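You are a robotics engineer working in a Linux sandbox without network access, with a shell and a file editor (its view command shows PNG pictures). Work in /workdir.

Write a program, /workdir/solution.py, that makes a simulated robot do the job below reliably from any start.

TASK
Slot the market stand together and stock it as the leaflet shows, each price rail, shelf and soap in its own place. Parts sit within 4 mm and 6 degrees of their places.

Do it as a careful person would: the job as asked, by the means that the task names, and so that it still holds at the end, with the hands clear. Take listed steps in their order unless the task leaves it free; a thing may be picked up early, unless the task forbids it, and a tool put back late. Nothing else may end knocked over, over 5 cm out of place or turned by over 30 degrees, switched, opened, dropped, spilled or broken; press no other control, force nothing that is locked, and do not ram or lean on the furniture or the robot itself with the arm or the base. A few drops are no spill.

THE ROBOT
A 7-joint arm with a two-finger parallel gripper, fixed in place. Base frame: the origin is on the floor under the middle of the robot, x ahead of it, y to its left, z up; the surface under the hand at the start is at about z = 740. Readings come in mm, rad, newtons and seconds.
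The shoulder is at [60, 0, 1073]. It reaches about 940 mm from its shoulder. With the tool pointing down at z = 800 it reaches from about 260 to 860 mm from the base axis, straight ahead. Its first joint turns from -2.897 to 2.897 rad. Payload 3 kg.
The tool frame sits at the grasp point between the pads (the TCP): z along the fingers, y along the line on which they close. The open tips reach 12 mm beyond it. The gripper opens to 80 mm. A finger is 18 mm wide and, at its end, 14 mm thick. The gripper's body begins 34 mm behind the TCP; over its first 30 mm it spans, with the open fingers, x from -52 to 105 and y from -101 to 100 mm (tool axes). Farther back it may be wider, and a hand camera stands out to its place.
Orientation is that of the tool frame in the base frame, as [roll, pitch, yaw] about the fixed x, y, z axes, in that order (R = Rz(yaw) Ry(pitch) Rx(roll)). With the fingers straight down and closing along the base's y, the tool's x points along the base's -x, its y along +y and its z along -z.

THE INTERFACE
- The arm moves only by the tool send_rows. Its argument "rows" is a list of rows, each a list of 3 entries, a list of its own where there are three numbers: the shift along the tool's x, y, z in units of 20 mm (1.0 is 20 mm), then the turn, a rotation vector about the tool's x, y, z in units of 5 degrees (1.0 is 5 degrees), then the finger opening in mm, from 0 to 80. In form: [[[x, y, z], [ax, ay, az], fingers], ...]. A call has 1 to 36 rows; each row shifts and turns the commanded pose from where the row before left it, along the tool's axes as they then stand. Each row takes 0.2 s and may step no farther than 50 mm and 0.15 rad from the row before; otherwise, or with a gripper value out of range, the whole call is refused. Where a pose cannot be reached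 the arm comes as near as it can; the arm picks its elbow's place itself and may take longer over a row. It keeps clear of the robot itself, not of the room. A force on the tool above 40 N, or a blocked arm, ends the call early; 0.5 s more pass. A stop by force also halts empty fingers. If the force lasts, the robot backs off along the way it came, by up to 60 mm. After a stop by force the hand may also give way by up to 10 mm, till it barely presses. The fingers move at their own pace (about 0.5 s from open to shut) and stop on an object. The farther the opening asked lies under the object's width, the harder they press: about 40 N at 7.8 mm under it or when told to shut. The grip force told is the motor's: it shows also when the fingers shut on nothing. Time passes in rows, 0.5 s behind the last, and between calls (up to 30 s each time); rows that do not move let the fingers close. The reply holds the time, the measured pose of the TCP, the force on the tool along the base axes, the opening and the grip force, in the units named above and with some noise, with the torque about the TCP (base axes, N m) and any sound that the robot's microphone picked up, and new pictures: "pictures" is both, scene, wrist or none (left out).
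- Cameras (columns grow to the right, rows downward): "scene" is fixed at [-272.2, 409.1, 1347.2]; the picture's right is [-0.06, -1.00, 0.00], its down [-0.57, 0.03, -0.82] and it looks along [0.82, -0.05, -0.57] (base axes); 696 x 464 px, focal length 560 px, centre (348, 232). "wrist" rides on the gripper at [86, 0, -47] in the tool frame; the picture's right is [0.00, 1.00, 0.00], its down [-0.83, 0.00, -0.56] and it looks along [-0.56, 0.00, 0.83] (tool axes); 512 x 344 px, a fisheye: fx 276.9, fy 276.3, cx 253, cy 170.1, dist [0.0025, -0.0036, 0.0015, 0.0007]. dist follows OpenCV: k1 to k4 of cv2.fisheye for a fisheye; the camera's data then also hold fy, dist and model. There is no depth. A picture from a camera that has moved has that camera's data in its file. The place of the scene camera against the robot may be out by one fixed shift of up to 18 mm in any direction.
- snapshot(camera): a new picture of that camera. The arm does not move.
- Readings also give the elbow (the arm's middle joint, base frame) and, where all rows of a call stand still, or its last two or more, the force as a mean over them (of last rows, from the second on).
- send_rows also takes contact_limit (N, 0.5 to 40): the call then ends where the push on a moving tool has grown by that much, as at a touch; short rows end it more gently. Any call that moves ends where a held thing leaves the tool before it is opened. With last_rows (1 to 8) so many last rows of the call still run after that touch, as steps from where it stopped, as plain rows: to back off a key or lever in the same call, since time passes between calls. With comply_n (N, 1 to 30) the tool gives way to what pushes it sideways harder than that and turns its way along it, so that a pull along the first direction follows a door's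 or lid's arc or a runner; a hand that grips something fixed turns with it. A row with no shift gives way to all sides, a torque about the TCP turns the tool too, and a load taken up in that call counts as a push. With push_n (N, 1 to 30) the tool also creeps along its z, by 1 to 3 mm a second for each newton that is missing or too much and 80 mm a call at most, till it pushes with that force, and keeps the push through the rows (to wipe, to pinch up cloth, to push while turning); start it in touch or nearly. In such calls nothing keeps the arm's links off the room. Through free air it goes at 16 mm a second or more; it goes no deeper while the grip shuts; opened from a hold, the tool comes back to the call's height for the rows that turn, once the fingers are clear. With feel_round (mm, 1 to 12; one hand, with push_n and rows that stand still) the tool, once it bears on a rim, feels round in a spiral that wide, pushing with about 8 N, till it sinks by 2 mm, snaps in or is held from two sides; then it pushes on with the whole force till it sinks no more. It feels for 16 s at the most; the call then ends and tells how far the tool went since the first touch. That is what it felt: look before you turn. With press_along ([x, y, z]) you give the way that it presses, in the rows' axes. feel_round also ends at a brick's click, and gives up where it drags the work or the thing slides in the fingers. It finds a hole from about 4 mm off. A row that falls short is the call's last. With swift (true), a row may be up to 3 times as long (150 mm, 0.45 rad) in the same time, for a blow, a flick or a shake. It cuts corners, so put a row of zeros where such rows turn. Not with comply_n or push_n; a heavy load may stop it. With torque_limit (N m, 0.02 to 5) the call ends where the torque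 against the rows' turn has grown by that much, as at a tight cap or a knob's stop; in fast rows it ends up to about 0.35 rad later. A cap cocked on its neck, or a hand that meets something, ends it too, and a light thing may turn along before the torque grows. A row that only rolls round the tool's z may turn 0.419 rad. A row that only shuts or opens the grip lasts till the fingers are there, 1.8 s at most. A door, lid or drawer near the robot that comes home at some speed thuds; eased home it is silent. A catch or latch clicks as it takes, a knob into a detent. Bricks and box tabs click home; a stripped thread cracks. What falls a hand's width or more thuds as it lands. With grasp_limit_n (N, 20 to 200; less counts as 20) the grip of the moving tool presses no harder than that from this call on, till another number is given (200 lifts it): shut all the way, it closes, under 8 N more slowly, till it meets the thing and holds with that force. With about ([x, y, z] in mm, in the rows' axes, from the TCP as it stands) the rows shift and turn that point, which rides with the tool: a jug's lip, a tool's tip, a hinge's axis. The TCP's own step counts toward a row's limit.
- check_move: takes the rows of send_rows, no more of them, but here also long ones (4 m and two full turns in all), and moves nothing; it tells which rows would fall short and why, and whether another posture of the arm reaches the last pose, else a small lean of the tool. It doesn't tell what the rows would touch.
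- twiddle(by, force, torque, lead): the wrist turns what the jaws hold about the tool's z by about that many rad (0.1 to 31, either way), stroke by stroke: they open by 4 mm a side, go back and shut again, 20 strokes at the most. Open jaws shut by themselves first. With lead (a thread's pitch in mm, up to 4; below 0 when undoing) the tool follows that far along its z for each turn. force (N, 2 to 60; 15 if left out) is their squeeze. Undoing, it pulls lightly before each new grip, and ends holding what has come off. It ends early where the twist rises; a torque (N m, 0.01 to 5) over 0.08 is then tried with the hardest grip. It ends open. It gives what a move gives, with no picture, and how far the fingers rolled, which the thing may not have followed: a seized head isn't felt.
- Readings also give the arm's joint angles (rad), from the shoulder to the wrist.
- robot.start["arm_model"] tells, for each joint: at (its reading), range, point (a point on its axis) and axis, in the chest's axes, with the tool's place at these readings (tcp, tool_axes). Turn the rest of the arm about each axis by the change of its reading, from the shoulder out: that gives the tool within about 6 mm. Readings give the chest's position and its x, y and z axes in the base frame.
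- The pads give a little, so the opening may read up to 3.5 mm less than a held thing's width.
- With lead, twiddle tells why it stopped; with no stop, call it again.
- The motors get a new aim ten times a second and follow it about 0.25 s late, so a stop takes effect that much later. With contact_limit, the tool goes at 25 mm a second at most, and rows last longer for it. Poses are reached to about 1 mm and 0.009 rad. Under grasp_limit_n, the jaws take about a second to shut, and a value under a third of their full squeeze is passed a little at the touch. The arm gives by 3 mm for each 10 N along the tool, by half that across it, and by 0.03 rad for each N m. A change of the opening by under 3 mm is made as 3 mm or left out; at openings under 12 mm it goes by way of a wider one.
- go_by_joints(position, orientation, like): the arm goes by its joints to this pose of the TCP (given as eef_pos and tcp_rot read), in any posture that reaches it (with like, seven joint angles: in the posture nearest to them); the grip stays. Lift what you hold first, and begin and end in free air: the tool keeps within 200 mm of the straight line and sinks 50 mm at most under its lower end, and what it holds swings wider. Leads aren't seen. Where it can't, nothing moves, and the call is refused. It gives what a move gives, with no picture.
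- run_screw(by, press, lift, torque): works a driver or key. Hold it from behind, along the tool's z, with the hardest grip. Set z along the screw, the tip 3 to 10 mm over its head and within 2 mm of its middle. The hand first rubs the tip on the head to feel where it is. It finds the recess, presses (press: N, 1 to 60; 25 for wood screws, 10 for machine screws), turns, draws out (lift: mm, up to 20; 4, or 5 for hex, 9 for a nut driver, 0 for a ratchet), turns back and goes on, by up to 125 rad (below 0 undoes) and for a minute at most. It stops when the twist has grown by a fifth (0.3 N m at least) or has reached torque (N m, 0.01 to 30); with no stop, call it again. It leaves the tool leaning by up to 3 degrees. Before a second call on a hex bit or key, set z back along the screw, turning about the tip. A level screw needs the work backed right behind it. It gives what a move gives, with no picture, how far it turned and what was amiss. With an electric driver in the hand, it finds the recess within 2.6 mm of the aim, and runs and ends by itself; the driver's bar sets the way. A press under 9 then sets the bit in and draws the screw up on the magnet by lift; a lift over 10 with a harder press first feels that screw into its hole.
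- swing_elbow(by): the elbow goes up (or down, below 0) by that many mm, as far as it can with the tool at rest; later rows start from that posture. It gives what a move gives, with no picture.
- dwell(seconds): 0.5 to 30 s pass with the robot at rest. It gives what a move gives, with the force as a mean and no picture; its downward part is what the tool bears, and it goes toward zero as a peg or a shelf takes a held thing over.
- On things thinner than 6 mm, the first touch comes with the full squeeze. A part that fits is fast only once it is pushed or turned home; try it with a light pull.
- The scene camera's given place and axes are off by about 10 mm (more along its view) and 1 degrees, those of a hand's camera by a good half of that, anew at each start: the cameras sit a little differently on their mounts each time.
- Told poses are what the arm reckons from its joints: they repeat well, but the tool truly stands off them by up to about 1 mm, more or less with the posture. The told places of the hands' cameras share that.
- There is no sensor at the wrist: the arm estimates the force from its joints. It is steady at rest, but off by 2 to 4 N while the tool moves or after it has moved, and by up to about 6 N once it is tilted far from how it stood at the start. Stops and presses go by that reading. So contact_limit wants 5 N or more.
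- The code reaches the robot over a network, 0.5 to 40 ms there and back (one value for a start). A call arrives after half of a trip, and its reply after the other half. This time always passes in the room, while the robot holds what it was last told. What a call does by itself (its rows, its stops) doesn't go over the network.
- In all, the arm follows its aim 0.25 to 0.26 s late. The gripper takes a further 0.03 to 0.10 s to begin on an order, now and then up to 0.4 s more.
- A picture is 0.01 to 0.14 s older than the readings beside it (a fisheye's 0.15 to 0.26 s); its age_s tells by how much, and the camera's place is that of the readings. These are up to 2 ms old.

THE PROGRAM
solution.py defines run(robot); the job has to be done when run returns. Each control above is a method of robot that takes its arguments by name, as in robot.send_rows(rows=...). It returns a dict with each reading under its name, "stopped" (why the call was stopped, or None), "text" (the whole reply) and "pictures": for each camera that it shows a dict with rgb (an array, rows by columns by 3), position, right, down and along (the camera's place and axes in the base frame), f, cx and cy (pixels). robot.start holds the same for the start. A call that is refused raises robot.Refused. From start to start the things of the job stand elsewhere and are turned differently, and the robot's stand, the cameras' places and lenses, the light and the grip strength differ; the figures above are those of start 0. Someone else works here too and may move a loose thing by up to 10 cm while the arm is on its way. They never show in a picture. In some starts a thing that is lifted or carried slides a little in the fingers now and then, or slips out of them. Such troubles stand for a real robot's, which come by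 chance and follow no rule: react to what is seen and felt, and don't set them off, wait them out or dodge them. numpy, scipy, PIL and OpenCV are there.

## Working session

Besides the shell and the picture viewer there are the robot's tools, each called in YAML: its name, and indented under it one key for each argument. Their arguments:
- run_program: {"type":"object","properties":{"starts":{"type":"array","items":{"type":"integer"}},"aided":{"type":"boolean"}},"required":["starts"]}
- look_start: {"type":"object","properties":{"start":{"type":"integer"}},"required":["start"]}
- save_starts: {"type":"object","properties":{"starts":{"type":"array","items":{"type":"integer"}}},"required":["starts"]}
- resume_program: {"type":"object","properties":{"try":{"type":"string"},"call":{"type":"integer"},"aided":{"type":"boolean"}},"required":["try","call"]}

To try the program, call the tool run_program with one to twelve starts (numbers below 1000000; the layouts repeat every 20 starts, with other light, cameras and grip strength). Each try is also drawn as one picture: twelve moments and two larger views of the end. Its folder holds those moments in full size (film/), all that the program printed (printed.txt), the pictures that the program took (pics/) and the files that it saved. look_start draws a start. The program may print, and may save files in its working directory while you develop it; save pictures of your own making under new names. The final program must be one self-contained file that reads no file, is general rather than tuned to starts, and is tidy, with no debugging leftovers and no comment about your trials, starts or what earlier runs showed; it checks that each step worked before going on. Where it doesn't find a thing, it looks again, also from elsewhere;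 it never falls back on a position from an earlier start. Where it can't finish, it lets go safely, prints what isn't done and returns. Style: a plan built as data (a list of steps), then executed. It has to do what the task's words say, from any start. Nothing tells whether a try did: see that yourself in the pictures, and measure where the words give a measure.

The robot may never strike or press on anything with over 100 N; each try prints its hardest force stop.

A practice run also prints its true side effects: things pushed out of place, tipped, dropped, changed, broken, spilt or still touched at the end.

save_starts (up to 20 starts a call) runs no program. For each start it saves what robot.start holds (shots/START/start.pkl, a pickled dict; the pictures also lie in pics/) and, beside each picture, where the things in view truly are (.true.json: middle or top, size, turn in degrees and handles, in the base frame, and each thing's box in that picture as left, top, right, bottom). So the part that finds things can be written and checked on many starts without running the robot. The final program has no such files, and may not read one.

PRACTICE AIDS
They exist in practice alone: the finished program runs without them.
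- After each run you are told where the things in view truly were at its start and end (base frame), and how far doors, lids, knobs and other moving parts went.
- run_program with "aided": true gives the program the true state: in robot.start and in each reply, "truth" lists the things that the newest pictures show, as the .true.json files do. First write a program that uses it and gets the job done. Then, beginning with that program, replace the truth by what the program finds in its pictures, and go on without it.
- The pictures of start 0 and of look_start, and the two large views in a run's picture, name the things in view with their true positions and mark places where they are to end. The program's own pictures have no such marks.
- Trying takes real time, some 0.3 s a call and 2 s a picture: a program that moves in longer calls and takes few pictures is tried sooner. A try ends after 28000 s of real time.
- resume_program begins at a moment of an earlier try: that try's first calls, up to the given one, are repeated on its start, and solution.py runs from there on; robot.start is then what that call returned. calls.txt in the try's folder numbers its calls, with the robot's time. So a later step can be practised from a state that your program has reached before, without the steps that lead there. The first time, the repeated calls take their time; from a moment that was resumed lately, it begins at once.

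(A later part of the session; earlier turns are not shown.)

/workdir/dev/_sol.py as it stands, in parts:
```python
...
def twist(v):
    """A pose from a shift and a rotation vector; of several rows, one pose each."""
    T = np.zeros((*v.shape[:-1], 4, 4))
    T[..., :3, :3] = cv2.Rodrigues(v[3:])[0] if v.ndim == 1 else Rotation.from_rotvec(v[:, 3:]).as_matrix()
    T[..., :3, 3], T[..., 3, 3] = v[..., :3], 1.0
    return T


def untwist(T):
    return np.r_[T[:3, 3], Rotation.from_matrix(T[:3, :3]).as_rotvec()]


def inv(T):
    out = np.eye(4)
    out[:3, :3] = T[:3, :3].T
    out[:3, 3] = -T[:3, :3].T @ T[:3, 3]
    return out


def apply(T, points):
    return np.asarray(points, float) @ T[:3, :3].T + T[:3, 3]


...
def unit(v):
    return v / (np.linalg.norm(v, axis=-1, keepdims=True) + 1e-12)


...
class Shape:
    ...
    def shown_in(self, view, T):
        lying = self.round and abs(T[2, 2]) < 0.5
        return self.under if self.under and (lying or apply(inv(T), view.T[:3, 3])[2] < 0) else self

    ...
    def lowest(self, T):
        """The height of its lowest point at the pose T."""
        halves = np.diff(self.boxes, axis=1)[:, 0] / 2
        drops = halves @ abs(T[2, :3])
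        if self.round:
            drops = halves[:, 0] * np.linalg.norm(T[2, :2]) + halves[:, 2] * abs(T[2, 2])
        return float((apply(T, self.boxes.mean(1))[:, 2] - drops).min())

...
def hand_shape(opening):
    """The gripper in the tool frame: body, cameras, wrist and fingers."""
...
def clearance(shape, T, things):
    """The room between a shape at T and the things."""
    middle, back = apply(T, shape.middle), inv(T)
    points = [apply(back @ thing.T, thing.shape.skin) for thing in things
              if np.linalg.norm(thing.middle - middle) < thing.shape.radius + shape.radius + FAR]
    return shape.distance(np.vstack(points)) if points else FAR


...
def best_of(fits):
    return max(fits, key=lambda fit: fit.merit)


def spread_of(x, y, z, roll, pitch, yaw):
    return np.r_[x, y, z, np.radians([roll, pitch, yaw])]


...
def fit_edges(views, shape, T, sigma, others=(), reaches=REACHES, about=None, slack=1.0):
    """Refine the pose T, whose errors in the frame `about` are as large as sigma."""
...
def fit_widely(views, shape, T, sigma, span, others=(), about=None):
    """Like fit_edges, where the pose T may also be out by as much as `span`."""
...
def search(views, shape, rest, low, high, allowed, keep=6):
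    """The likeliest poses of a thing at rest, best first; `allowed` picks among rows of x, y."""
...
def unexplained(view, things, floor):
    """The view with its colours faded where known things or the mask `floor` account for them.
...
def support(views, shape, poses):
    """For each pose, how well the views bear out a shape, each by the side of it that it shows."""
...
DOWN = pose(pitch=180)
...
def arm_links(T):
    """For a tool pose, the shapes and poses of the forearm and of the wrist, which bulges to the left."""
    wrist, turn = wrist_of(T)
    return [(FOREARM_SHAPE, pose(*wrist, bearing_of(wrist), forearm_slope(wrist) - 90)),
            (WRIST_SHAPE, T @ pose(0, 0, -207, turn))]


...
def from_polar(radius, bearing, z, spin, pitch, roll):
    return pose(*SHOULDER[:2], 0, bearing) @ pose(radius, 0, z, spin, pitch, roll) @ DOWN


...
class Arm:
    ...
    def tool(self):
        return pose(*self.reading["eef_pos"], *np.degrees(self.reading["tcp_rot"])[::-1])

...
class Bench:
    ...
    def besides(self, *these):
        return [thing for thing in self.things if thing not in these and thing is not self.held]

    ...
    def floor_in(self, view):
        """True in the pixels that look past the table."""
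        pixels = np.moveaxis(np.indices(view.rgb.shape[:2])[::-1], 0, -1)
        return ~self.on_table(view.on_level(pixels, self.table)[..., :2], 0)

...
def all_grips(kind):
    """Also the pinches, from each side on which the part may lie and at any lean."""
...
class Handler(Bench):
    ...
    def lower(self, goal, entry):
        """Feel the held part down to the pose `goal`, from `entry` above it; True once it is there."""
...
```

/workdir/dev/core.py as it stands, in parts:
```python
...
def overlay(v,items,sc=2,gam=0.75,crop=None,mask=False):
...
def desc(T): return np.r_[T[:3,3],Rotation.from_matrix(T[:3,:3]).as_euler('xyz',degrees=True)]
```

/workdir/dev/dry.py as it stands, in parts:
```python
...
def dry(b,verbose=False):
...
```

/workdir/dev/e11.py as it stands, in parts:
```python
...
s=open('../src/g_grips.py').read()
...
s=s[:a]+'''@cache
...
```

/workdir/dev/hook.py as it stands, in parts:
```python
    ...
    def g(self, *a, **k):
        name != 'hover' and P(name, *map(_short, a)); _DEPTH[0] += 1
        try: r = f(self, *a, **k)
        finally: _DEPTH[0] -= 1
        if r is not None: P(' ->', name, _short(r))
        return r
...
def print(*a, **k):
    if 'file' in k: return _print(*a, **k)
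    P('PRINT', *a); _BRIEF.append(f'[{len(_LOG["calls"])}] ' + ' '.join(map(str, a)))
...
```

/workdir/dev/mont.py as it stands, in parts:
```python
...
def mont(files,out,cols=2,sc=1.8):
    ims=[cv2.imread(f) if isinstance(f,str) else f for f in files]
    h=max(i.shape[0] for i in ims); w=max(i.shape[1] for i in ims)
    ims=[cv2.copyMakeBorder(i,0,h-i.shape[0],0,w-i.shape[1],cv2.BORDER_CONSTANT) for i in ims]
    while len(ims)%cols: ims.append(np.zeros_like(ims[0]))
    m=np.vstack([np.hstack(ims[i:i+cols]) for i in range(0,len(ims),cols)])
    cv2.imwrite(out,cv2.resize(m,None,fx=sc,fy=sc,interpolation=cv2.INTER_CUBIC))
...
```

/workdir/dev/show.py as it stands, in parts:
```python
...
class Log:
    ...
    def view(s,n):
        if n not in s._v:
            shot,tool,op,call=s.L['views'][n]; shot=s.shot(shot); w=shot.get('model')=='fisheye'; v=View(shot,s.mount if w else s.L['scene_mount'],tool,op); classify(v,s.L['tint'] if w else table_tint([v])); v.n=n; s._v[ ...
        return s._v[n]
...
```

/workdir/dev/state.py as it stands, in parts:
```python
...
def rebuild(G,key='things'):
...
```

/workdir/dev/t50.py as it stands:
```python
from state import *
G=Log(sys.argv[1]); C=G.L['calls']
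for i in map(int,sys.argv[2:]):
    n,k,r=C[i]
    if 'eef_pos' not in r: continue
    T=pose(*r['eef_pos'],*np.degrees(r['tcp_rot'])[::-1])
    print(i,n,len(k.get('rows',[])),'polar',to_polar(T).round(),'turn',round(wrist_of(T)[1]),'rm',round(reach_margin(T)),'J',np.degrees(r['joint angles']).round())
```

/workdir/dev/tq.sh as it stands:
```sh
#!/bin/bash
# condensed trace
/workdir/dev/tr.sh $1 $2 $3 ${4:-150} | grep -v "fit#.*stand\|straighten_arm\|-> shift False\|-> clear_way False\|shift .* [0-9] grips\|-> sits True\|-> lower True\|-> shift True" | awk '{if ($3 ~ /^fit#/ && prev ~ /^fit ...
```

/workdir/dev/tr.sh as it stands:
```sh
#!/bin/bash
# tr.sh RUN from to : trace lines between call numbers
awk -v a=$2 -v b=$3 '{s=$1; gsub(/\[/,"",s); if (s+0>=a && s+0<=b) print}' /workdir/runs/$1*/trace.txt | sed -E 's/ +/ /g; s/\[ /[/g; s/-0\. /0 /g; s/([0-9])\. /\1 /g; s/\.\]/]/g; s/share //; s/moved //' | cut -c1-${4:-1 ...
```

View /workdir/v/show.png

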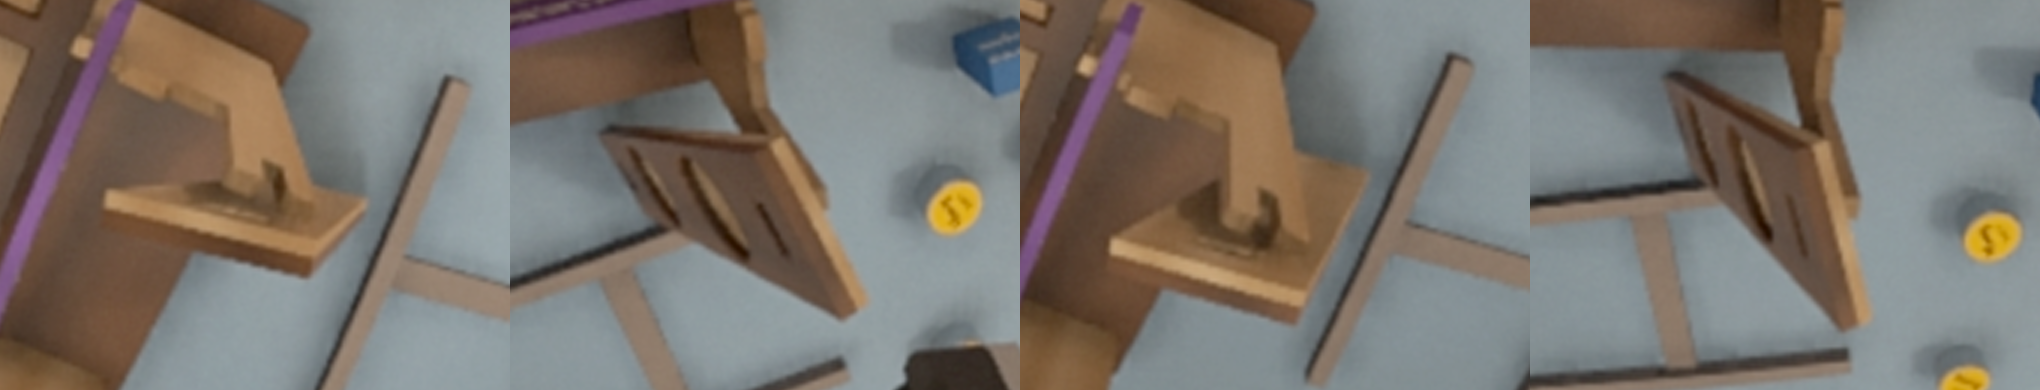

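```bash
cd /workdir/dev && cat > t75.py <<'E'
from t60 import *
G=Log('026_start111'); b=rebuild(G); th=next(t for t in b.things if t.kind=='candle shelf'); shape=th.shape; others=b.besides(th)
views=[G.view(i) for i in range(66,72)]
faded=[unexplained(v,others,b.floor_in(v)) for v in views]
sigma=spread_of(5,5,5,2.5,2.5,2.5)
a,c,d=np.array([397,509,955.]),np.array([363,544,960.]),np.array([362,631,758.])
x=unit(c-d); y=unit((a-c)-x*((a-c)@x)); z=np.cross(x,y)
if z[2]<0: y,z=-y,-z
T=np.eye(4); T[:3,:3]=np.c_[x,y,z]; T[:3,3]=(a+c)/2-115*x-4*z
rng=np.random.default_rng(0)
fits=[fit_edges(views,shape,T@twist(rng.normal(size=6)*sigma*.7),sigma,others) for _ in range(40)]; f=best_of(fits); f=fit_widely(views,shape,f.T,sigma,sigma,others); T=f.T
print('true',desc(T).round(1),apply(T,shape.middle).round(),f.share,f.count,'sup',support(faded[:3],shape,T[None]),support(faded[3:],shape,T[None]),[support([v],shape,T[None]).round(2) for v in faded])
print('clear',[(t.kind,round(clearance(shape,T,[t]),1)) for t in others if clearance(shape,T,[t])<10])
pickle.dump(T,open('/tmp/T111.pkl','wb'))
ims=[overlay(v,[(shape.shown_in(v,T),T,others)],sc=1) for v in views]
mont(ims,'/workdir/v/show.png',3,1)
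from dry import dry
b.missing=[]; b.slots=[]; th.T=T; th.level=False; t0=time.time(); print(dry(b)[:4],time.time()-t0)
E
python t75.py
```

```text
true [377.4 568.1 853.1 -43.9 -66.2 -86.8] [380. 571. 854.] 0.935244161358811 881 sup [0.13] [0.18] [array([0.01]), array([0.1]), array([0.1]), array([0.07]), array([0.21]), array([0.05])]
clear [('panel', -4.0)]
['ASIDE candle shelf(34,L24,r651)[212. 725. 862.   0. -70. -47.]', 'FIND', 'csh14', 'ssi72'] 11.733896255493164
```

View /workdir/v/show.png

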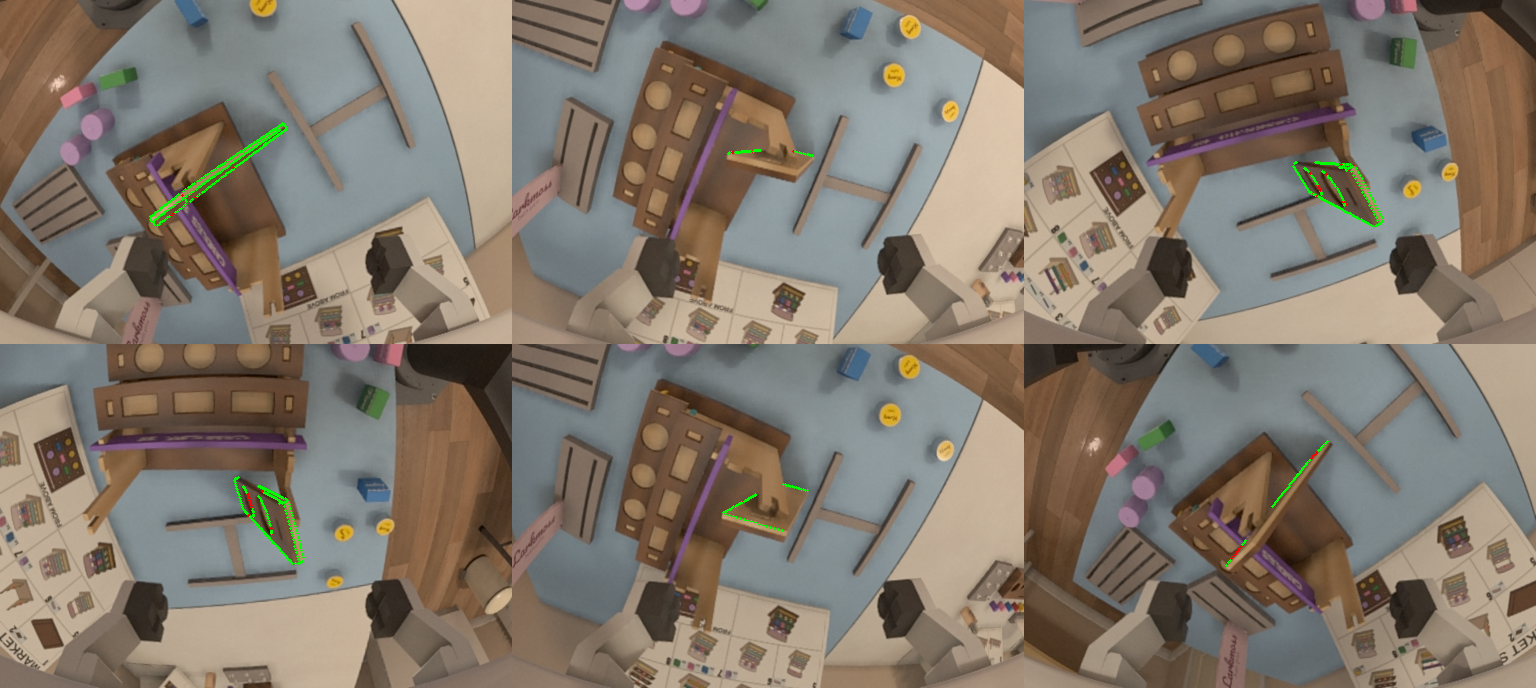

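```bash
cd /workdir/dev; grep -n "passed its limit" ../runs/026_start105/trace.txt | cut -c1-120; ./tq.sh 026_start105 281 640 190 | grep -v "fit#\|feel free\|sits\|lower\|attempt" | head -40;  echo; ./tq.sh 026_start106 880 912 190 | head -20; echo; ./tq.sh 026_start112 318 530 190 | grep -v "feel free\|sits\|lower\|attempt\|recover" | head -60
```

```text
[281  insert tin shelf [0 -65 56 0 0 0]
[281  INJECT ('tin shelf', 0.5) 8 19
[283  PRINT tin shelf: it has slipped out of the fingers
[283  recover
[286  find_again tin shelf
[333  clear_way tin shelf [487.8 372.5 796.4 0 0 -47.3] 2 grips
[333  shift tin shelf 169 grips
[333  take tin shelf 31.8 grip[30 14 4 90 0 180] [319.2 465.4 769.2 95 -0.3 -41.2]->[599.3 70.5 776.9 70 0 -52.6]
[349  grip (0, 200) -> 9.0 34.0 F [0.1, 1.1, 0.3]
[350  set_down [599.3 70.5 776.9 70 0 -52.6]
[363  feel TOUCH end-goal [0.8 0.3 7.5] F [-0.1, 0.6, 0.7]
[364  ROUND [0.4 1.1 -0.6] rot 0.5 17s
[374  feel TOUCH end-goal [0.6 -0.3 7.5] F [1.1, 2.5, -0.8]
[375  ROUND [-0.9 -0.4 -0.3] rot 1.0 17s
[385  feel TOUCH end-goal [0.6 -0.2 6.2] F [-0.6, -0.3, 0.0]
[386  ROUND [3.8 -0.7 -2.1] rot 0.7 17s
[391  find_again tin shelf
[411  take tin shelf 8.4 grip[0 -21 18 0 0 180] [617.8 77.1 754.5 0 0.1 -52.1]->[487.8 372.5 796.4 0 0 -47.3]
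[427  grip (0, 200) -> 6.1 33.8 F [0.0, 0.8, 0.3]
[428  insert tin shelf [0 -65 56 0 0 0]
[433  PRINT tin shelf: it has slipped out of the fingers
[433  recover
[436  find_again tin shelf
[456  clear_way tin shelf [487.3 372.3 796.4 0 0 -47.3] 2 grips
[456  shift tin shelf 169 grips
[456  clear_way tin shelf [487.3 372.3 796.4 0 0 -47.3] 169 grips
[456  find_again tin shelf
[474  PRINT tin shelf: the tin shelf can't be reached
[474  recover
[475  clear_way tin shelf [487.3 372.3 796.4 0 0 -47.3] 2 grips
[475  shift tin shelf 169 grips
[475  clear_way tin shelf [487.3 372.3 796.4 0 0 -47.3] 169 grips
[475  find_again tin shelf
[493  PRINT tin shelf: the tin shelf can't be reached
[493  recover
[494  take tin shelf 12.1 grip[0 -21 18 0 0 180] [487.6 372.2 797 0 0.1 -47.4]->[487.3 372.3 796.4 0 0 -47.3]
[510  grip (0, 200) -> 6.1 33.7 F [0.6, 0.9, -0.2]
[511  insert tin shelf [0 -65 56 0 0 0]
[524  feel TOUCH end-goal [0 -0.4 5.7] F [0.1, 0.4, 1.3]
[534  take soap shelf 4.4 grip[0 -18 18 0 0 180] [391.2 674.1 755.4 0 0 -43.6]->[526.3 408.3 836.4 0 0 -47.4]

[883  fit#180 tin [v161,v162,v163] 0.74 n 219 [0 0 -0.1 0.2 -2 0.3]
[883  attempt tin
[883  clear_way tin [554.1 236.2 801.2 0 0 -45.1] 4 grips
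[883  take tin 39.8 grip[0 0 20 0 68 0] [256.3 397.5 758.8 -0.6 -90 171.3]->[554.1 236.2 801.2 0 0 -90.1]
[888  fit#183 tin [v161,v162,v163,v164] 0.77 n 342 [-0.2 -0.1 0.3 0.1 0 0.9]
[891  fit#184 tin [v161,v162,v163,v164,v165] 0.74 n 431 [-0.1 0 0.2 0.1 0 0.6]
[893  feel free end-goal [-0.7 0.3 -0.2] F [-2.5, 0.1, -0.5]
[899  grip (0, 25) -> 34.8 22.7 F [-0.8, -1.2, -0.5]
[900  insert tin [60 -65 60.4 0 0 -45 ]
[905  fit#185 tin HELD [v166,v167] 0.83 n 92 [2.6 0.7 -0.7 0 0.9 0 ]
[906  feel TOUCH end-goal [1.6 0.2 27.5] F [-0.1, -1.8, 2.3]
[910  fit#187 tin HELD [v168,v169] 0.85 n 94 [0.1 -0.1 -0.3 0 0.3 0 ]
[910  lower [554 236.8 801.4 0 0 -89.9] 4.0
[911  !! stopped in row 7: the force on the tool passed its limit at 48 N (the readings are from after the stop); the commanded pose is now the measured one | stops so far: 1, the hard
[911  PRINT tin: the arm was stopped in row 7: the force on the tool passed its limit at 48 N (the readings are from after the stop); the commanded pose is now the measured one
[911  recover
[912  put_back
[912  set_down [256.2 397.5 759.2 -0.1 -89.8 172.3]

[319  grip (0, 200) -> 12.9 44.1 F [0.9, 0.9, 1.1]
[320  insert soap shelf [0 -13 96 0 0 0]
[320  INJECT ('soap shelf', 0.55) 9 19
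[321  !! stopped in row 8: the held thing left the tool; the commanded pose is now the measured one | heard: thud stopped in row 8: the held thing left the tool; the commanded pose is n
[322  PRINT soap shelf: it has slipped out of the fingers
[325  find_again soap shelf
[336  fit#61 soap shelf [v58,v59,v60] 0.98 n 923 [0 0 -0.1 0.6 0 0 ]
[345  fit#64 soap shelf [v61,v62,v63] 0.96 n 880 [0 0 0 -0.3 0 0 ]
[345  take soap shelf 4.3 grip[0 -18 18 0 0 180] [363.6 555.4 754.7 0 0 -44.8]->[531 370.3 836.4 0 0 -39.2]
[350  fit#67 soap shelf [v61,v62,v63,v64] 0.96 n 1134 [-0.1 0 0 0 0 0 ]
[353  fit#68 soap shelf [v61,v62,v63,v64,v65] 0.96 n 1347 [-0.1 0 0 0 0 0 ]
[361  grip (0, 200) -> 12.9 43.7 F [2.3, 1.3, 1.0]
[362  insert soap shelf [0 -13 96 0 0 0]
[363  !! stopped in row 6: the held thing left the tool; the commanded pose is now the measured one | heard: thud stopped in row 6: the held thing left the tool; the commanded pose is n
[363  PRINT soap shelf: it has slipped out of the fingers
[366  find_again soap shelf
[377  fit#69 soap shelf [v66,v67,v68] 0.95 n 882 [0 0 -0.3 1.5 0.1 0.1]
[386  fit#72 soap shelf [v69,v70,v71] 0.93 n 862 [0 0 0 0 -0.1 0 ]
[386  take soap shelf 5.1 grip[0 -18 18 0 0 180] [379 560.8 754.8 0 0 -42.7]->[531 370.3 836.4 0 0 -39.2]
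[391  fit#75 soap shelf [v69,v70,v71,v72] 0.94 n 1112 [-0.1 -0.1 0.1 -0.1 0 0 ]
[394  fit#76 soap shelf [v69,v70,v71,v72,v73] 0.95 n 1324 [0 0 -0.1 0 0 0 ]
[402  grip (0, 200) -> 12.9 43.9 F [1.6, 1.9, 1.2]
[403  insert soap shelf [0 -13 96 0 0 0]
[404  !! stopped in row 12: the held thing left the tool; the commanded pose is now the measured one | stopped in row 12: the held thing left the tool; the commanded pose is now the mea
[404  PRINT soap shelf: it has slipped out of the fingers
[407  find_again soap shelf
[418  fit#77 soap shelf [v74,v75,v76] 1.00 n 368 [0 0 0.1 0.2 0 0 ]
[427  fit#80 soap shelf [v77,v78,v79] 1.00 n 292 [0 0 0 0 0 0]
[427  clear_way soap shelf [531 370.3 836.4 0 0 -39.2] 2 grips
[427  shift soap shelf 169 grips
[427  take soap shelf 40.0 grip[0 0 -7 180 -45 0] [348.1 511.8 763.5 173.6 5.6 90.1]->[523.4 67.5 861.5 0 -70 -43.2]
[432  fit#84 soap shelf [v77,v78,v79,v80] 1.00 n 445 [0 -0.1 0 0.3 0 0 ]
[435  fit#85 soap shelf [v77,v78,v79,v80,v81] 1.00 n 571 [0 0.1 0 -0.1 0 0 ]
[443  grip (0, 200) -> 49.1 44.1 F [1.8, -2.2, 2.5]
[444  set_down [523.4 67.5 861.5 0 -70 -43.2]
[445  !! stopped in row 14: the held thing left the tool; the commanded pose is now the measured one | stopped in row 14: the held thing left the tool; the commanded pose is now the mea
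[445  PRINT soap shelf: it has slipped out of the fingers
[448  find_again soap shelf
[459  fit#86 soap shelf [v82,v83,v84] 0.99 n 319 [0 0.1 0.1 -0.3 0 -0.1]
[468  fit#89 soap shelf [v85,v86,v87] 0.94 n 404 [0 0 0 0 0 -0]
[468  clear_way soap shelf [531 370.3 836.4 0 0 -39.2] 2 grips
[468  shift soap shelf 169 grips
[468  take soap shelf 48.2 grip[85 0 4 180 -67 0] [375.8 364.3 785.7 153 -10.5 -86.1]->[523.4 67.5 861.5 0 -70 -43.2]
[470  !! None | out of reach, approached as far as the arm can: row 31 (row 31: joint 5, 6 at its end (1 is at the shoulder); short by 4.0 mm and 0.07 rad)
[470  PRINT soap shelf: the arm fell short
[471  clear_way soap shelf [531 370.3 836.4 0 0 -39.2] 2 grips
[471  shift soap shelf 169 grips
[471  take soap shelf 49.1 grip[102 0 4 180 -67 0] [375.8 364.3 785.7 153 -10.5 -86.1]->[523.4 67.5 861.5 0 -70 -43.2]
[481  !! None | out of reach, approached as far as the arm can: row 35 (row 35: joint 5, 6 at its end (1 is at the shoulder); short by 5.0 mm and 0.122 rad)
[486  fit#94 soap shelf [v88,v89,v90] 0.91 n 406 [-0.2 -0.2 0.1 -0.1 0.2 0 ]
[489  fit#95 soap shelf [v88,v89,v90,v91] 0.92 n 544 [0 0.1 -0.1 0 0 0 ]
[497  grip (0, 200) -> 50.3 44.3 F [0.4, 3.7, -0.7]
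[498  set_down [523.4 67.5 861.5 0 -70 -43.2]
[499  !! None | out of reach, approached as far as the arm can: row 10 (row 10: joint 5, 6 at its end (1 is at the shoulder); short by 18.0 mm and 0.087 rad)
[499  PRINT soap shelf: the arm fell short
[500  !! None | out of reach, approached as far as the arm can: row 3 (row 3: joint 5, 6 at its end (1 is at the shoulder); short by 7.0 mm and 0.017 rad)
[500  PRINT soap shelf: the arm fell short
[501  !! None | out of reach, approached as far as the arm can: row 3 (row 3: joint 5, 6 at its end (1 is at the shoulder); short by 7.0 mm and 0.017 rad)
[501  put_back
[501  lay_down
```

```bash
cd /workdir/dev
cat > t77.py <<'E'
"""slides seen per carry: final hold vs nominal"""
from state import *
import re
for run in sys.argv[1:]:
    G=Log(run); tr=open(G.dir+'/trace.txt').read().split('\n'); out=[]; grip=None; last=None
    def flush():
        if grip is not None and last is not None:
            d=untwist(last@grip); out.append(f"{kind}:{np.linalg.norm((last@grip)[:3,3]):.0f}/{np.degrees(np.linalg.norm(d[3:])):.0f}")
    for l in tr:
        m=re.search(r' take (\D+?) [\d.]+ grip\[([^\]]*)\]',l)
        if m:
            flush(); kind=m.group(1); v=[float(x) for x in m.group(2).split()]; grip=None; last=None
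            grip=min((g.T for g in all_grips(kind)),key=lambda T:np.abs(desc(T@DOWN)[:3]-v[:3]).sum()+0*1); gv=v
        m=re.search(r'fit#(\d+) .*HELD',l)
        if m:
            T=G.L['fits'][int(m.group(1))]['T']; p=inv(T)[:3,3]; last=np.eye(4); last[:3,3]=p-gv[:3]; grip=np.eye(4)
        if 'slipped out' in l and 'PRINT' in l: out.append(kind+':DROP'); grip=None
    flush(); print(run,' '.join(o.replace(' ','_').replace('/0','') for o in out))
E
python t77.py 026_start112 026_start107 025_start97 024_start83 025_start100; grep -n "tool passed\|passed its" ../runs/026_start105/calls.txt | cut -c1-200; grep -n "!!" ../runs/026_start105/trace.txt | cut -c1-200; ./tq.sh 026_start105 600 640 190
```

```text
026_start112 panel:0 panel:0 sign:1 tin_rail:2 soap_rail:1 candle_rail:1 tin_shelf:2 soap_shelf:DROP soap_shelf:DROP soap_shelf:DROP soap_shelf:DROP soap_shelf:11 soap_shelf:1 candle_shelf:1 sign:1 candle:DROP candle:1 candle:1 green_soap:1 pink_soap:2 blue_soap:1 tin:3 tin:2 tin:2
026_start107 panel:1 panel:1 sign:0 tin_rail:1 soap_rail:1 candle_rail:1 tin_shelf:1 soap_shelf:DROP soap_shelf:DROP soap_shelf:1 candle_shelf:DROP candle_shelf:1 sign:1 candle:17 candle:17 green_soap:24 pink_soap:DROP pink_soap:1 blue_soap:1 tin:DROP tin:2 tin:2 tin:0
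025_start97 panel:2 panel:1 panel:1 sign:0 tin_rail:1 soap_rail:1 candle_rail:DROP candle_rail:1 tin_shelf:DROP tin_shelf:1 soap_shelf:1 candle_shelf:2 sign:1 candle:1 candle:1 green_soap:1 pink_soap:1 blue_soap:2 tin:DROP tin:2 tin:1 tin:1
024_start83 panel:2 panel:1 sign:2 tin_rail:2 soap_rail:DROP soap_rail:4 candle_rail:35 tin_shelf:DROP tin_shelf:2 soap_shelf:1 candle_shelf:2 sign:DROP sign:2 candle:DROP candle:1 candle:2 green_soap:2 pink_soap:15 blue_soap:2 tin:2 tin:5 tin:2
025_start100 candle:2 panel:1 panel:1 sign:1 tin_rail:0 soap_rail:0 candle_rail:1 tin_shelf:1 soap_shelf:1 candle_shelf:1 sign:1 candle:1 candle:1 green_soap:1 pink_soap:1 blue_soap:1 tin:2 tin:3 tin:1
[604  feel TOUCH end-goal [0.1 0.1 4.6] F [-0.1, 0.4, -0.3]
[614  sits candle shelf [v124]
[614  attempt sign
[614  take sign 3.0 grip[-37 0 57 0 0 0] [795.4 150.5 740.4 0 0 80.2]->[593.6 470.3 900.4 0 0 132.8]
[619  fit#115 sign [v125] 0.99 n 187 [0.2 0.5 0.3 0 0 0.1]
[622  fit#116 sign [v125,v126] 0.99 n 333 [0.1 0 0.2 -0.1 0 0 ]
[624  feel free end-goal [0.4 0.5 0.6] F [-0.1, 0.8, -0.2]
[630  grip (0, 200) -> 6.1 34.1 F [0.4, -0.2, -0.4]
[631  insert sign [0 78 160 0 0 180]
[635  fit#117 sign HELD [v127,v128] 0.92 n 264 [-0.2 -0.7 21.6 0.7 1.6 0 ]
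[635  PRINT sign: the stand has been moved
[635  recover
[636  put_back
[636  set_down [794.9 150.8 740.9 0 -0.1 80.3]
[640  fit#119 sign HELD [v129,v130] 0.98 n 278 [-0.7 0.6 1.1 0 -0.3 0 ]/workdir/dev/t77.py:13: UserWarning: Gimbal lock detected. Setting third angle to zero since it is not possible to uniquely determine all angles.
  grip=min((g.T for g in all_grips(kind)),key=lambda T:np.abs(desc(T@DOWN)[:3]-v[:3]).sum()+0*1); gv=v
```

```bash
cd /workdir/dev && ls ../runs/026_start105 | head; grep -n -i "43 N\|stopped" ../runs/026_start105/calls.txt | head -8 | cut -c1-220; sed -n 1,3p ../runs/026_start105/calls.txt | cut -c1-200; grep -n "stand" ../runs/026_start105/trace.txt | awk '{print}' | grep "fit#" | awk '{ if ($0 !~ /moved \[ *-?0\.[0-9]* +-?0\.[0-9]*/) print }' | cut -c1-160 | head -12; ./tq.sh 026_start105 428 460 200; python t50.py 026_start106 901 905 906 907 910 911 | cut -c1-120; python show.py 026_start106 s=1 c=4 v166 v167 v168 v169
```

```text
calls.txt
film
film.png
log.pkl
pics
printed.txt
shots.pkl
solution.py
trace.txt
1 1.8 s send_rows
2 8.5 s send_rows
3 9.4 s send_rows
5:[27 53s]  fit#0 stand  [v0] share 0.93 n 2958 moved [-1.3 23.2 -9.3  0.3  0.6  1.4]
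49:[108 199s]  fit#16 stand  [v21] share 0.95 n 757 moved [ 0.8  1.4  0.6  0.1  0.1 -1.4]
282:[555 1009s]   fit#102 stand  [v113] share 0.98 n 262 moved [-0.2 -1.   0.2  0.1 -0.1 -0.1]
290:[574 1033s]  fit#106 stand  [v117] share 0.93 n 1520 moved [0.1 1.2 0.1 0.1 0.1 0.3]
322:[635 1113s]   fit#118 stand  [v127] share 0.94 n 761 moved [-2.5 -8.1  0.   0.2 -0.1 -1.8]
387:[760 1302s]   fit#143 stand  [v151] share 0.93 n 177 moved [ 0.3 -1.3  0.3  0.1 -0.  -0.1]
452:[896 1487s]  fit#168 stand  [v174] share 0.84 n 1185 moved [-0.1  2.1 -0.2 -0.   0.  -0.1]
[428  insert tin shelf [0 -65 56 0 0 0]
[432  fit#71 tin shelf HELD [v84,v85] 0.92 n 310 [-0.4 -1.2 0.2 0.4 0.5 0 ]
[433  PRINT tin shelf: it has slipped out of the fingers
[433  recover
[436  find_again tin shelf
[447  fit#73 tin shelf [v86,v87,v88] 0.97 n 1053 [0 0 0 -0.3 0 0 ]
[456  fit#76 tin shelf [v89,v90,v91] 0.93 n 991 [0 0 0 -0.1 0 0 ]
[456  attempt tin shelf
[456  clear_way tin shelf [487.3 372.3 796.4 0 0 -47.3] 2 grips
[456  shift tin shelf 169 grips
[456  clear_way tin shelf [487.3 372.3 796.4 0 0 -47.3] 169 grips
[456  find_again tin shelf
901 send_rows 18 polar [ 549.   26.  875. -116.   68.   -0.] turn -79 rm 28 J [ 37.  28. -29. 128.  95.  77.  30.]
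905 send_rows 9 polar [ 549.   25.  858. -115.   67.    1.] turn -78 rm 29 J [ 36.  30. -28. 127.  96.  77.  28.]
906 send_rows 2 polar [ 548.   26.  868. -115.   67.    0.] turn -79 rm 28 J [ 37.  28. -28. 128.  95.  76.  30.]
907 send_rows 2 polar [ 548.   26.  868. -115.   67.    0.] turn -79 rm 28 J [ 37.  28. -28. 128.  95.  76.  30.]
910 send_rows 7 polar [ 549.   25.  857. -110.   68.    6.] turn -75 rm 32 J [ 36.  30. -27. 127.  96.  77.  26.]
911 send_rows 5 polar [ 548.   26.  877. -111.   67.    5.] turn -78 rm 29 J [ 36.  27. -28. 129.  94.  76.  28.]
```

View /workdir/v/show.png

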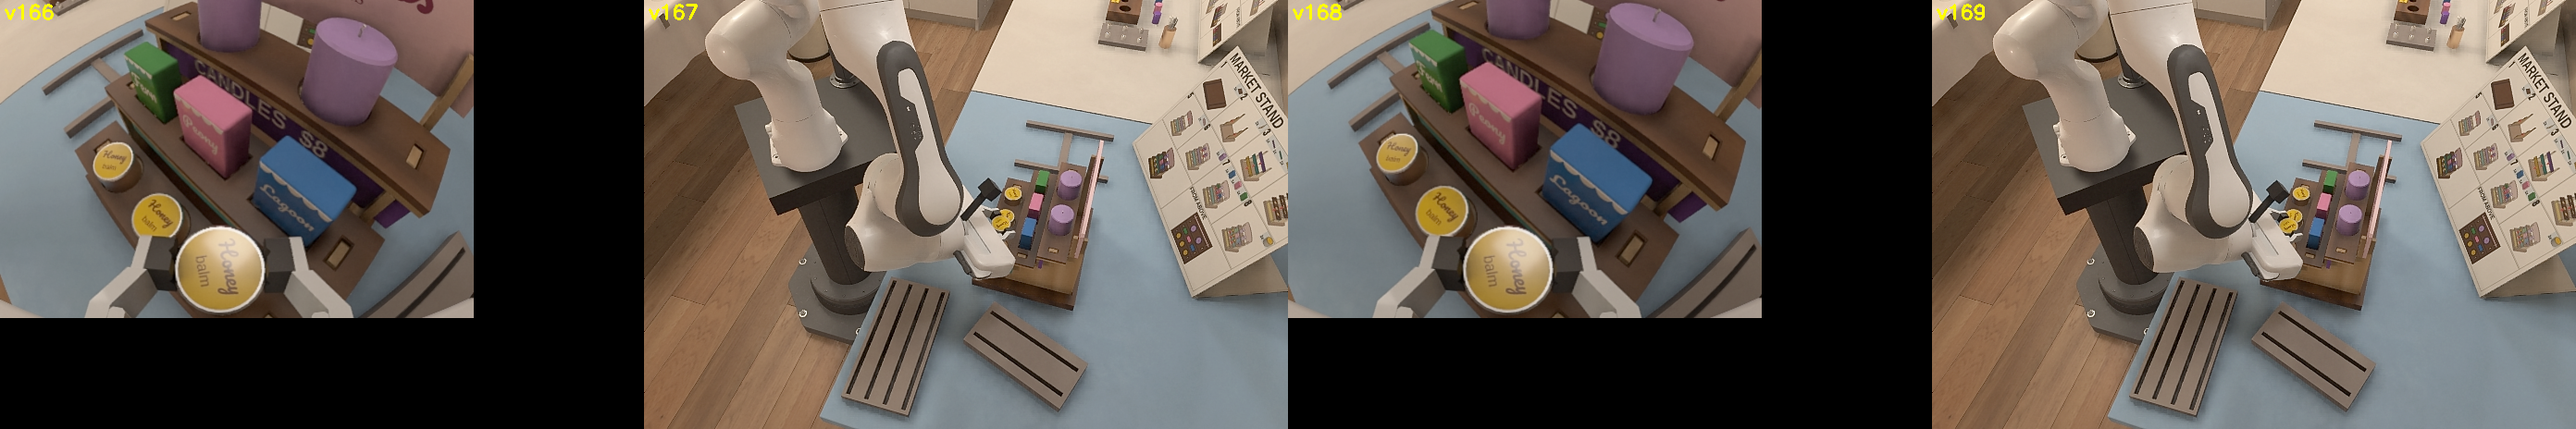

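```bash
cd /workdir/dev && grep -n "^def hand_shape" -B1 -A22 ../src/*.py | cut -d- -f2- | cut -c1-150; cat > t78.py <<'E'
from t60 import *
G=Log('026_start106'); b=rebuild(G)
for z in (858,845,833,821):
  T=from_polar(549,25.4,z,-115,67,0)
  n=[i for i,v in enumerate(G.L['views']) if i==166][0]; T=G.view(166).tool.copy(); T[2,3]=z
  st=[t for t in b.things if not(t.kind=='tin')]
  print(z,sorted((round(clearance(hand_shape(35),T,[t]),1),t.kind) for t in st)[:3],[[(round(clearance(s,P,[t]),1),t.kind) for t in st if clearance(s,P,[t])<25] for s,P in arm_links(T)],[round(s.lowest(P)) for s,P in arm_links(T)])
T[2,3]=858
for t in st:
    if t.kind in('soap shelf','soap rail','blue soap','tin shelf','candle shelf') :
        p=apply(inv(T)@t.T,t.shape.skin); p=p[(p[:,2]<-25)&(abs(p[:,1])<110)]
        if len(p): print(t.kind,p[np.argsort(-p[:,0])[:4]].round().tolist())
E
python t78.py
```

```text
310-@cache
../src/b_shapes.py:311:def hand_shape(opening):
312-    """The gripper in the tool frame: body, cameras, wrist and fingers."""
313-    boxes = [[(-22, -101, -60), (22, 101, -34)], [(-32, -103, -125), (32, 103, -60)],
314-             [(-55, -48, -125), (-22, 48, -52)], [(68, -17, -75), (106, 17, -33)],
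315-             [(32, -10, -125), (90, 10, -75)], [(-65, -65, -300), (65, 65, -125)]]
316-    for side in (-1, 1):
317-        for inner, outer, half, z0, z1 in ((0, 14, 9, -8, 12), (5, 20, 10, -15, -8), (8, 27, 11, -34, -15)):
318-            y0, y1 = sorted((side * (opening / 2 + inner), side * (opening / 2 + outer)))
319-            boxes.append([(-half, y0, z0), (half, y1, z1)])
320-    return Shape(boxes, NO_EDGES)
321-
322-
323-@dataclass(eq=False)
324-class Thing:
325-    kind: str
326-    shape: Shape
327-    T: np.ndarray
328-    seat: np.ndarray = None       # its pose in the base's frame, once it has been put there
329-    level: bool = True            # whether its height and tilt are known from what it rests on
330-
331-    @property
332-    def family(self):
333-        return self.kind.split()[-1]
858 [(2.1, 'soap shelf'), (11.6, 'soap rail'), (12.4, 'blue soap')] [[], []] [884, 868]
845 [(0.2, 'soap shelf'), (6.6, 'soap rail'), (11.4, 'panel')] [[], []] [873, 855]
833 [(-0.4, 'soap shelf'), (3.3, 'soap rail'), (8.5, 'panel')] [[], []] [863, 843]
821 [(3.1, 'tin shelf'), (3.8, 'soap rail'), (5.5, 'panel')] [[], []] [853, 832]
tin shelf [[-68.0, 18.0, -25.0], [-68.0, 23.0, -26.0], [-68.0, 29.0, -27.0], [-69.0, 28.0, -28.0]]
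```

```bash
cd /workdir/dev && sed -n 1,17p ../src/b_shapes.py; grep -n "^def shelf" -A26 ../src/b_shapes.py; grep -n "^def soap" -A16 ../src/b_shapes.py;  grep -n "^def fit_widely" -A22 ../src/c_camera.py; grep -n "^class Fit" -B1 -A14 ../src/c_camera.py
```

```text
# ---------------------------------------------------------------- the parts' shapes

GROOVE_X = 96.0                       # the side panels stand this far from the middle
GROOVE_FLOOR, RACK_FLOOR = 5.0, 4.0
RISERS = (-90.0, -38.0, 14.0)         # where each step of a panel begins ...
TREADS = (51.0, 91.0, 131.0)          # ... and how high it is
POST_Y, POST_TOP, POST_SLOT_Y, POST_SLOT_FLOOR = 66.0, 191.0, 78.0, 171.0
SLOT_AT, TAB_AT, TAB_HEIGHT, CHAMFER = 9.0, 25.0, 8.0, 1.2
RAIL_HEIGHT, SIGN_HEIGHT, SIGN_NOTCH = 34.0, 80.0, 16.0
SHELF_THICK, POCKET_RIM, POCKET_FLOOR = 9.0, 8.2, 4.4
POCKETS = {"tin": (-60.0, 0.0, 60.0), "soap": (-60.0, 0.0, 60.0), "candle": (-42.0, 42.0)}
PANEL_PITCH = 52.0                    # in their rack
FAR = 30.0                            # clearances count up to this
PLAN_SCALE = 0.342                    # of the leaflet's view from above
NO_EDGES = np.zeros((0, 6, 3))


189:def shelf_shape(ware):
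190-    """Its walnut top shows no edge against its own walnut sides, but they do against the birch below."""
191-    pockets = [oblong(x, 0, 41.7, 21.6) if ware == "soap" else circle(x, 18.6 if ware == "tin" else 20.5)
192-               for x in POCKETS[ware]]
193-    outer = prism(oblong(0, 0, 230, 50), 2, 0, SHELF_THICK)
194-    upper, lower = outer[:, 2, 2] > 0.5, outer[:, 2, 2] < -0.5
195-    seam = outer[upper].copy()
196-    seam[:, 0, 2], seam[:, 2], seam[:, 4], seam[:, 5] = POCKET_FLOOR, seam[:, 3], 4 * UP, -5 * UP
197-    outer[upper, 4:], outer[lower, 5] = 0, 5 * UP
198-    edges = [outer, seam, *(prism(p, 2, POCKET_FLOOR, POCKET_RIM, hole=True) for p in pockets)]
199-    top = lattice((-111, -22, SHELF_THICK), (111, 22, SHELF_THICK), 7.5)
200-    inward = np.max([[cv2.pointPolygonTest(p.astype(np.float32), (x, y), True) for x, y, _ in top]
201-                     for p in pockets], 0)
202-    paint = [("walnut", top[inward < -2], 0.6), ("birch", top[inward > 3] - 2 * UP, 0.6),
203-             ("birch", top[inward < -2], -0.6)]
204-    half = pockets[0][:, 1].max()
205-    xs = [-115, *(f(p[:, 0]) for p in pockets for f in (min, max)), 115]
206-    boxes = [[(-115, -25, 0), (115, 25, POCKET_FLOOR)]]
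207-    boxes += [[(-115, y0, 0), (115, y1, POCKET_RIM)] for y0, y1 in ((-25, -half), (half, 25))]
208-    boxes += [[(x0, -25, 0), (x1, 25, POCKET_RIM)] for x0, x1 in zip(xs[::2], xs[1::2])]
209-    plain = [("birch", top * [1, 1, 0], 1.0), ("birch", prism(oblong(0, 0, 242, 62), 2, 0, 1)[:, 0], -0.5)]
210-    return Shape(boxes, np.vstack(edges), paint, under=Shape(boxes, outer[lower], plain, colour="birch"))
211-
212-
213-def soap_shape(colour):
214-    inside = lattice((-18, -8, 4), (18, 8, 45), 12)
215-    beside = level(circle(0, 1, 16) * [29, 17], 46)
213:def soap_shape(colour):
214-    inside = lattice((-18, -8, 4), (18, 8, 45), 12)
215-    beside = level(circle(0, 1, 16) * [29, 17], 46)
216-    scallops = np.array([[(x, y, 44.0), (x, y, 38.5)] for x in range(-16, 17, 8) for y in (-10, 10)])
217-    return Shape([(-20, -10, 0), (20, 10, 46)], prism(oblong(0, 0, 39.1, 19.2), 2, 1.6, 45.7),
218-                 [(colour, inside, 1.2), (colour, beside, -0.3)], colour=colour, marks=scallops)
219-
220-
221-def candle_shape():
222-    """The outer or the inner edge of its bevelled top shows, as the light falls."""
223-    box, variants = [(-20, -20, 0), (20, 20, 43.5)], []
224-    for radius, z in ((20.0, 42.6), (18.8, 43.8)):
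225-        edges = prism(circle(0, 19.8), 2, 2.3, 43.2, smooth=True)
226-        edges[edges[:, 2, 2] > 0.5, 0] = level(np.roll(circle(0, radius, 112), -1, 0)[::2], z)
227-        variants.append(Shape(box, edges, colour="lilac"))
228-    inside = np.vstack([level(circle(0, r, 12), z) for r, z in ((18, 5), (18, 24), (18, 43), (8, 43))])
229-    wick = np.array([[(0, 0, z), *level(circle(0, 3, 6), z)] for z in range(46, 51)])
227:def fit_widely(views, shape, T, sigma, span, others=(), about=None):
228-    """Like fit_edges, where the pose T may also be out by as much as `span`."""
229-    about = pivot_of(shape, T) if about is None else about
230-    best = best_of(fit_edges(views, shape, T, sigma, others, reaches, about) for reaches in (REACHES, (2, 2, 2)))
231-    random = np.random.default_rng(0)
232-    for _ in range(3 * span.any()):
233-        steps = random.uniform(-1, 1, (2000, 6)) * (random.random((2000, 6)) < 0.6) * (span > 0)
234-        start = best.T if best.share > 0.4 else T
235-        poses = about @ twist(steps * span) @ inv(about) @ start
236-        scores = sum(edge_strength(view, shape, start, others, poses) for view in views)
237-        fits, tried = [], np.zeros(6)
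238-        for _ in range(4):
239-            scores[abs(steps - tried).max(1) < 0.2] = -1
240-            tried = steps[scores.argmax()]
241-            fits.append(fit_edges(views, shape, poses[scores.argmax()], sigma, others, about=about))
242-        better = best_of(fits)
243-        if better.merit > best.merit + 4:
244-            best = better
245-        elif best.good:
246-            break
247-    return best
248-
249-
158-@dataclass
159:class Fit:
160-    T: np.ndarray
161-    share: float          # of the edge points expected in view, those that were found
162-    count: int
163-    merit: float          # for comparing fits: the clear edge points found, less those missed
164-
165-    @property
166-    def good(self):
167-        return self.share > 0.55 and self.count > 25
168-
169-
170-def best_of(fits):
171-    return max(fits, key=lambda fit: fit.merit)
172-
173-
```

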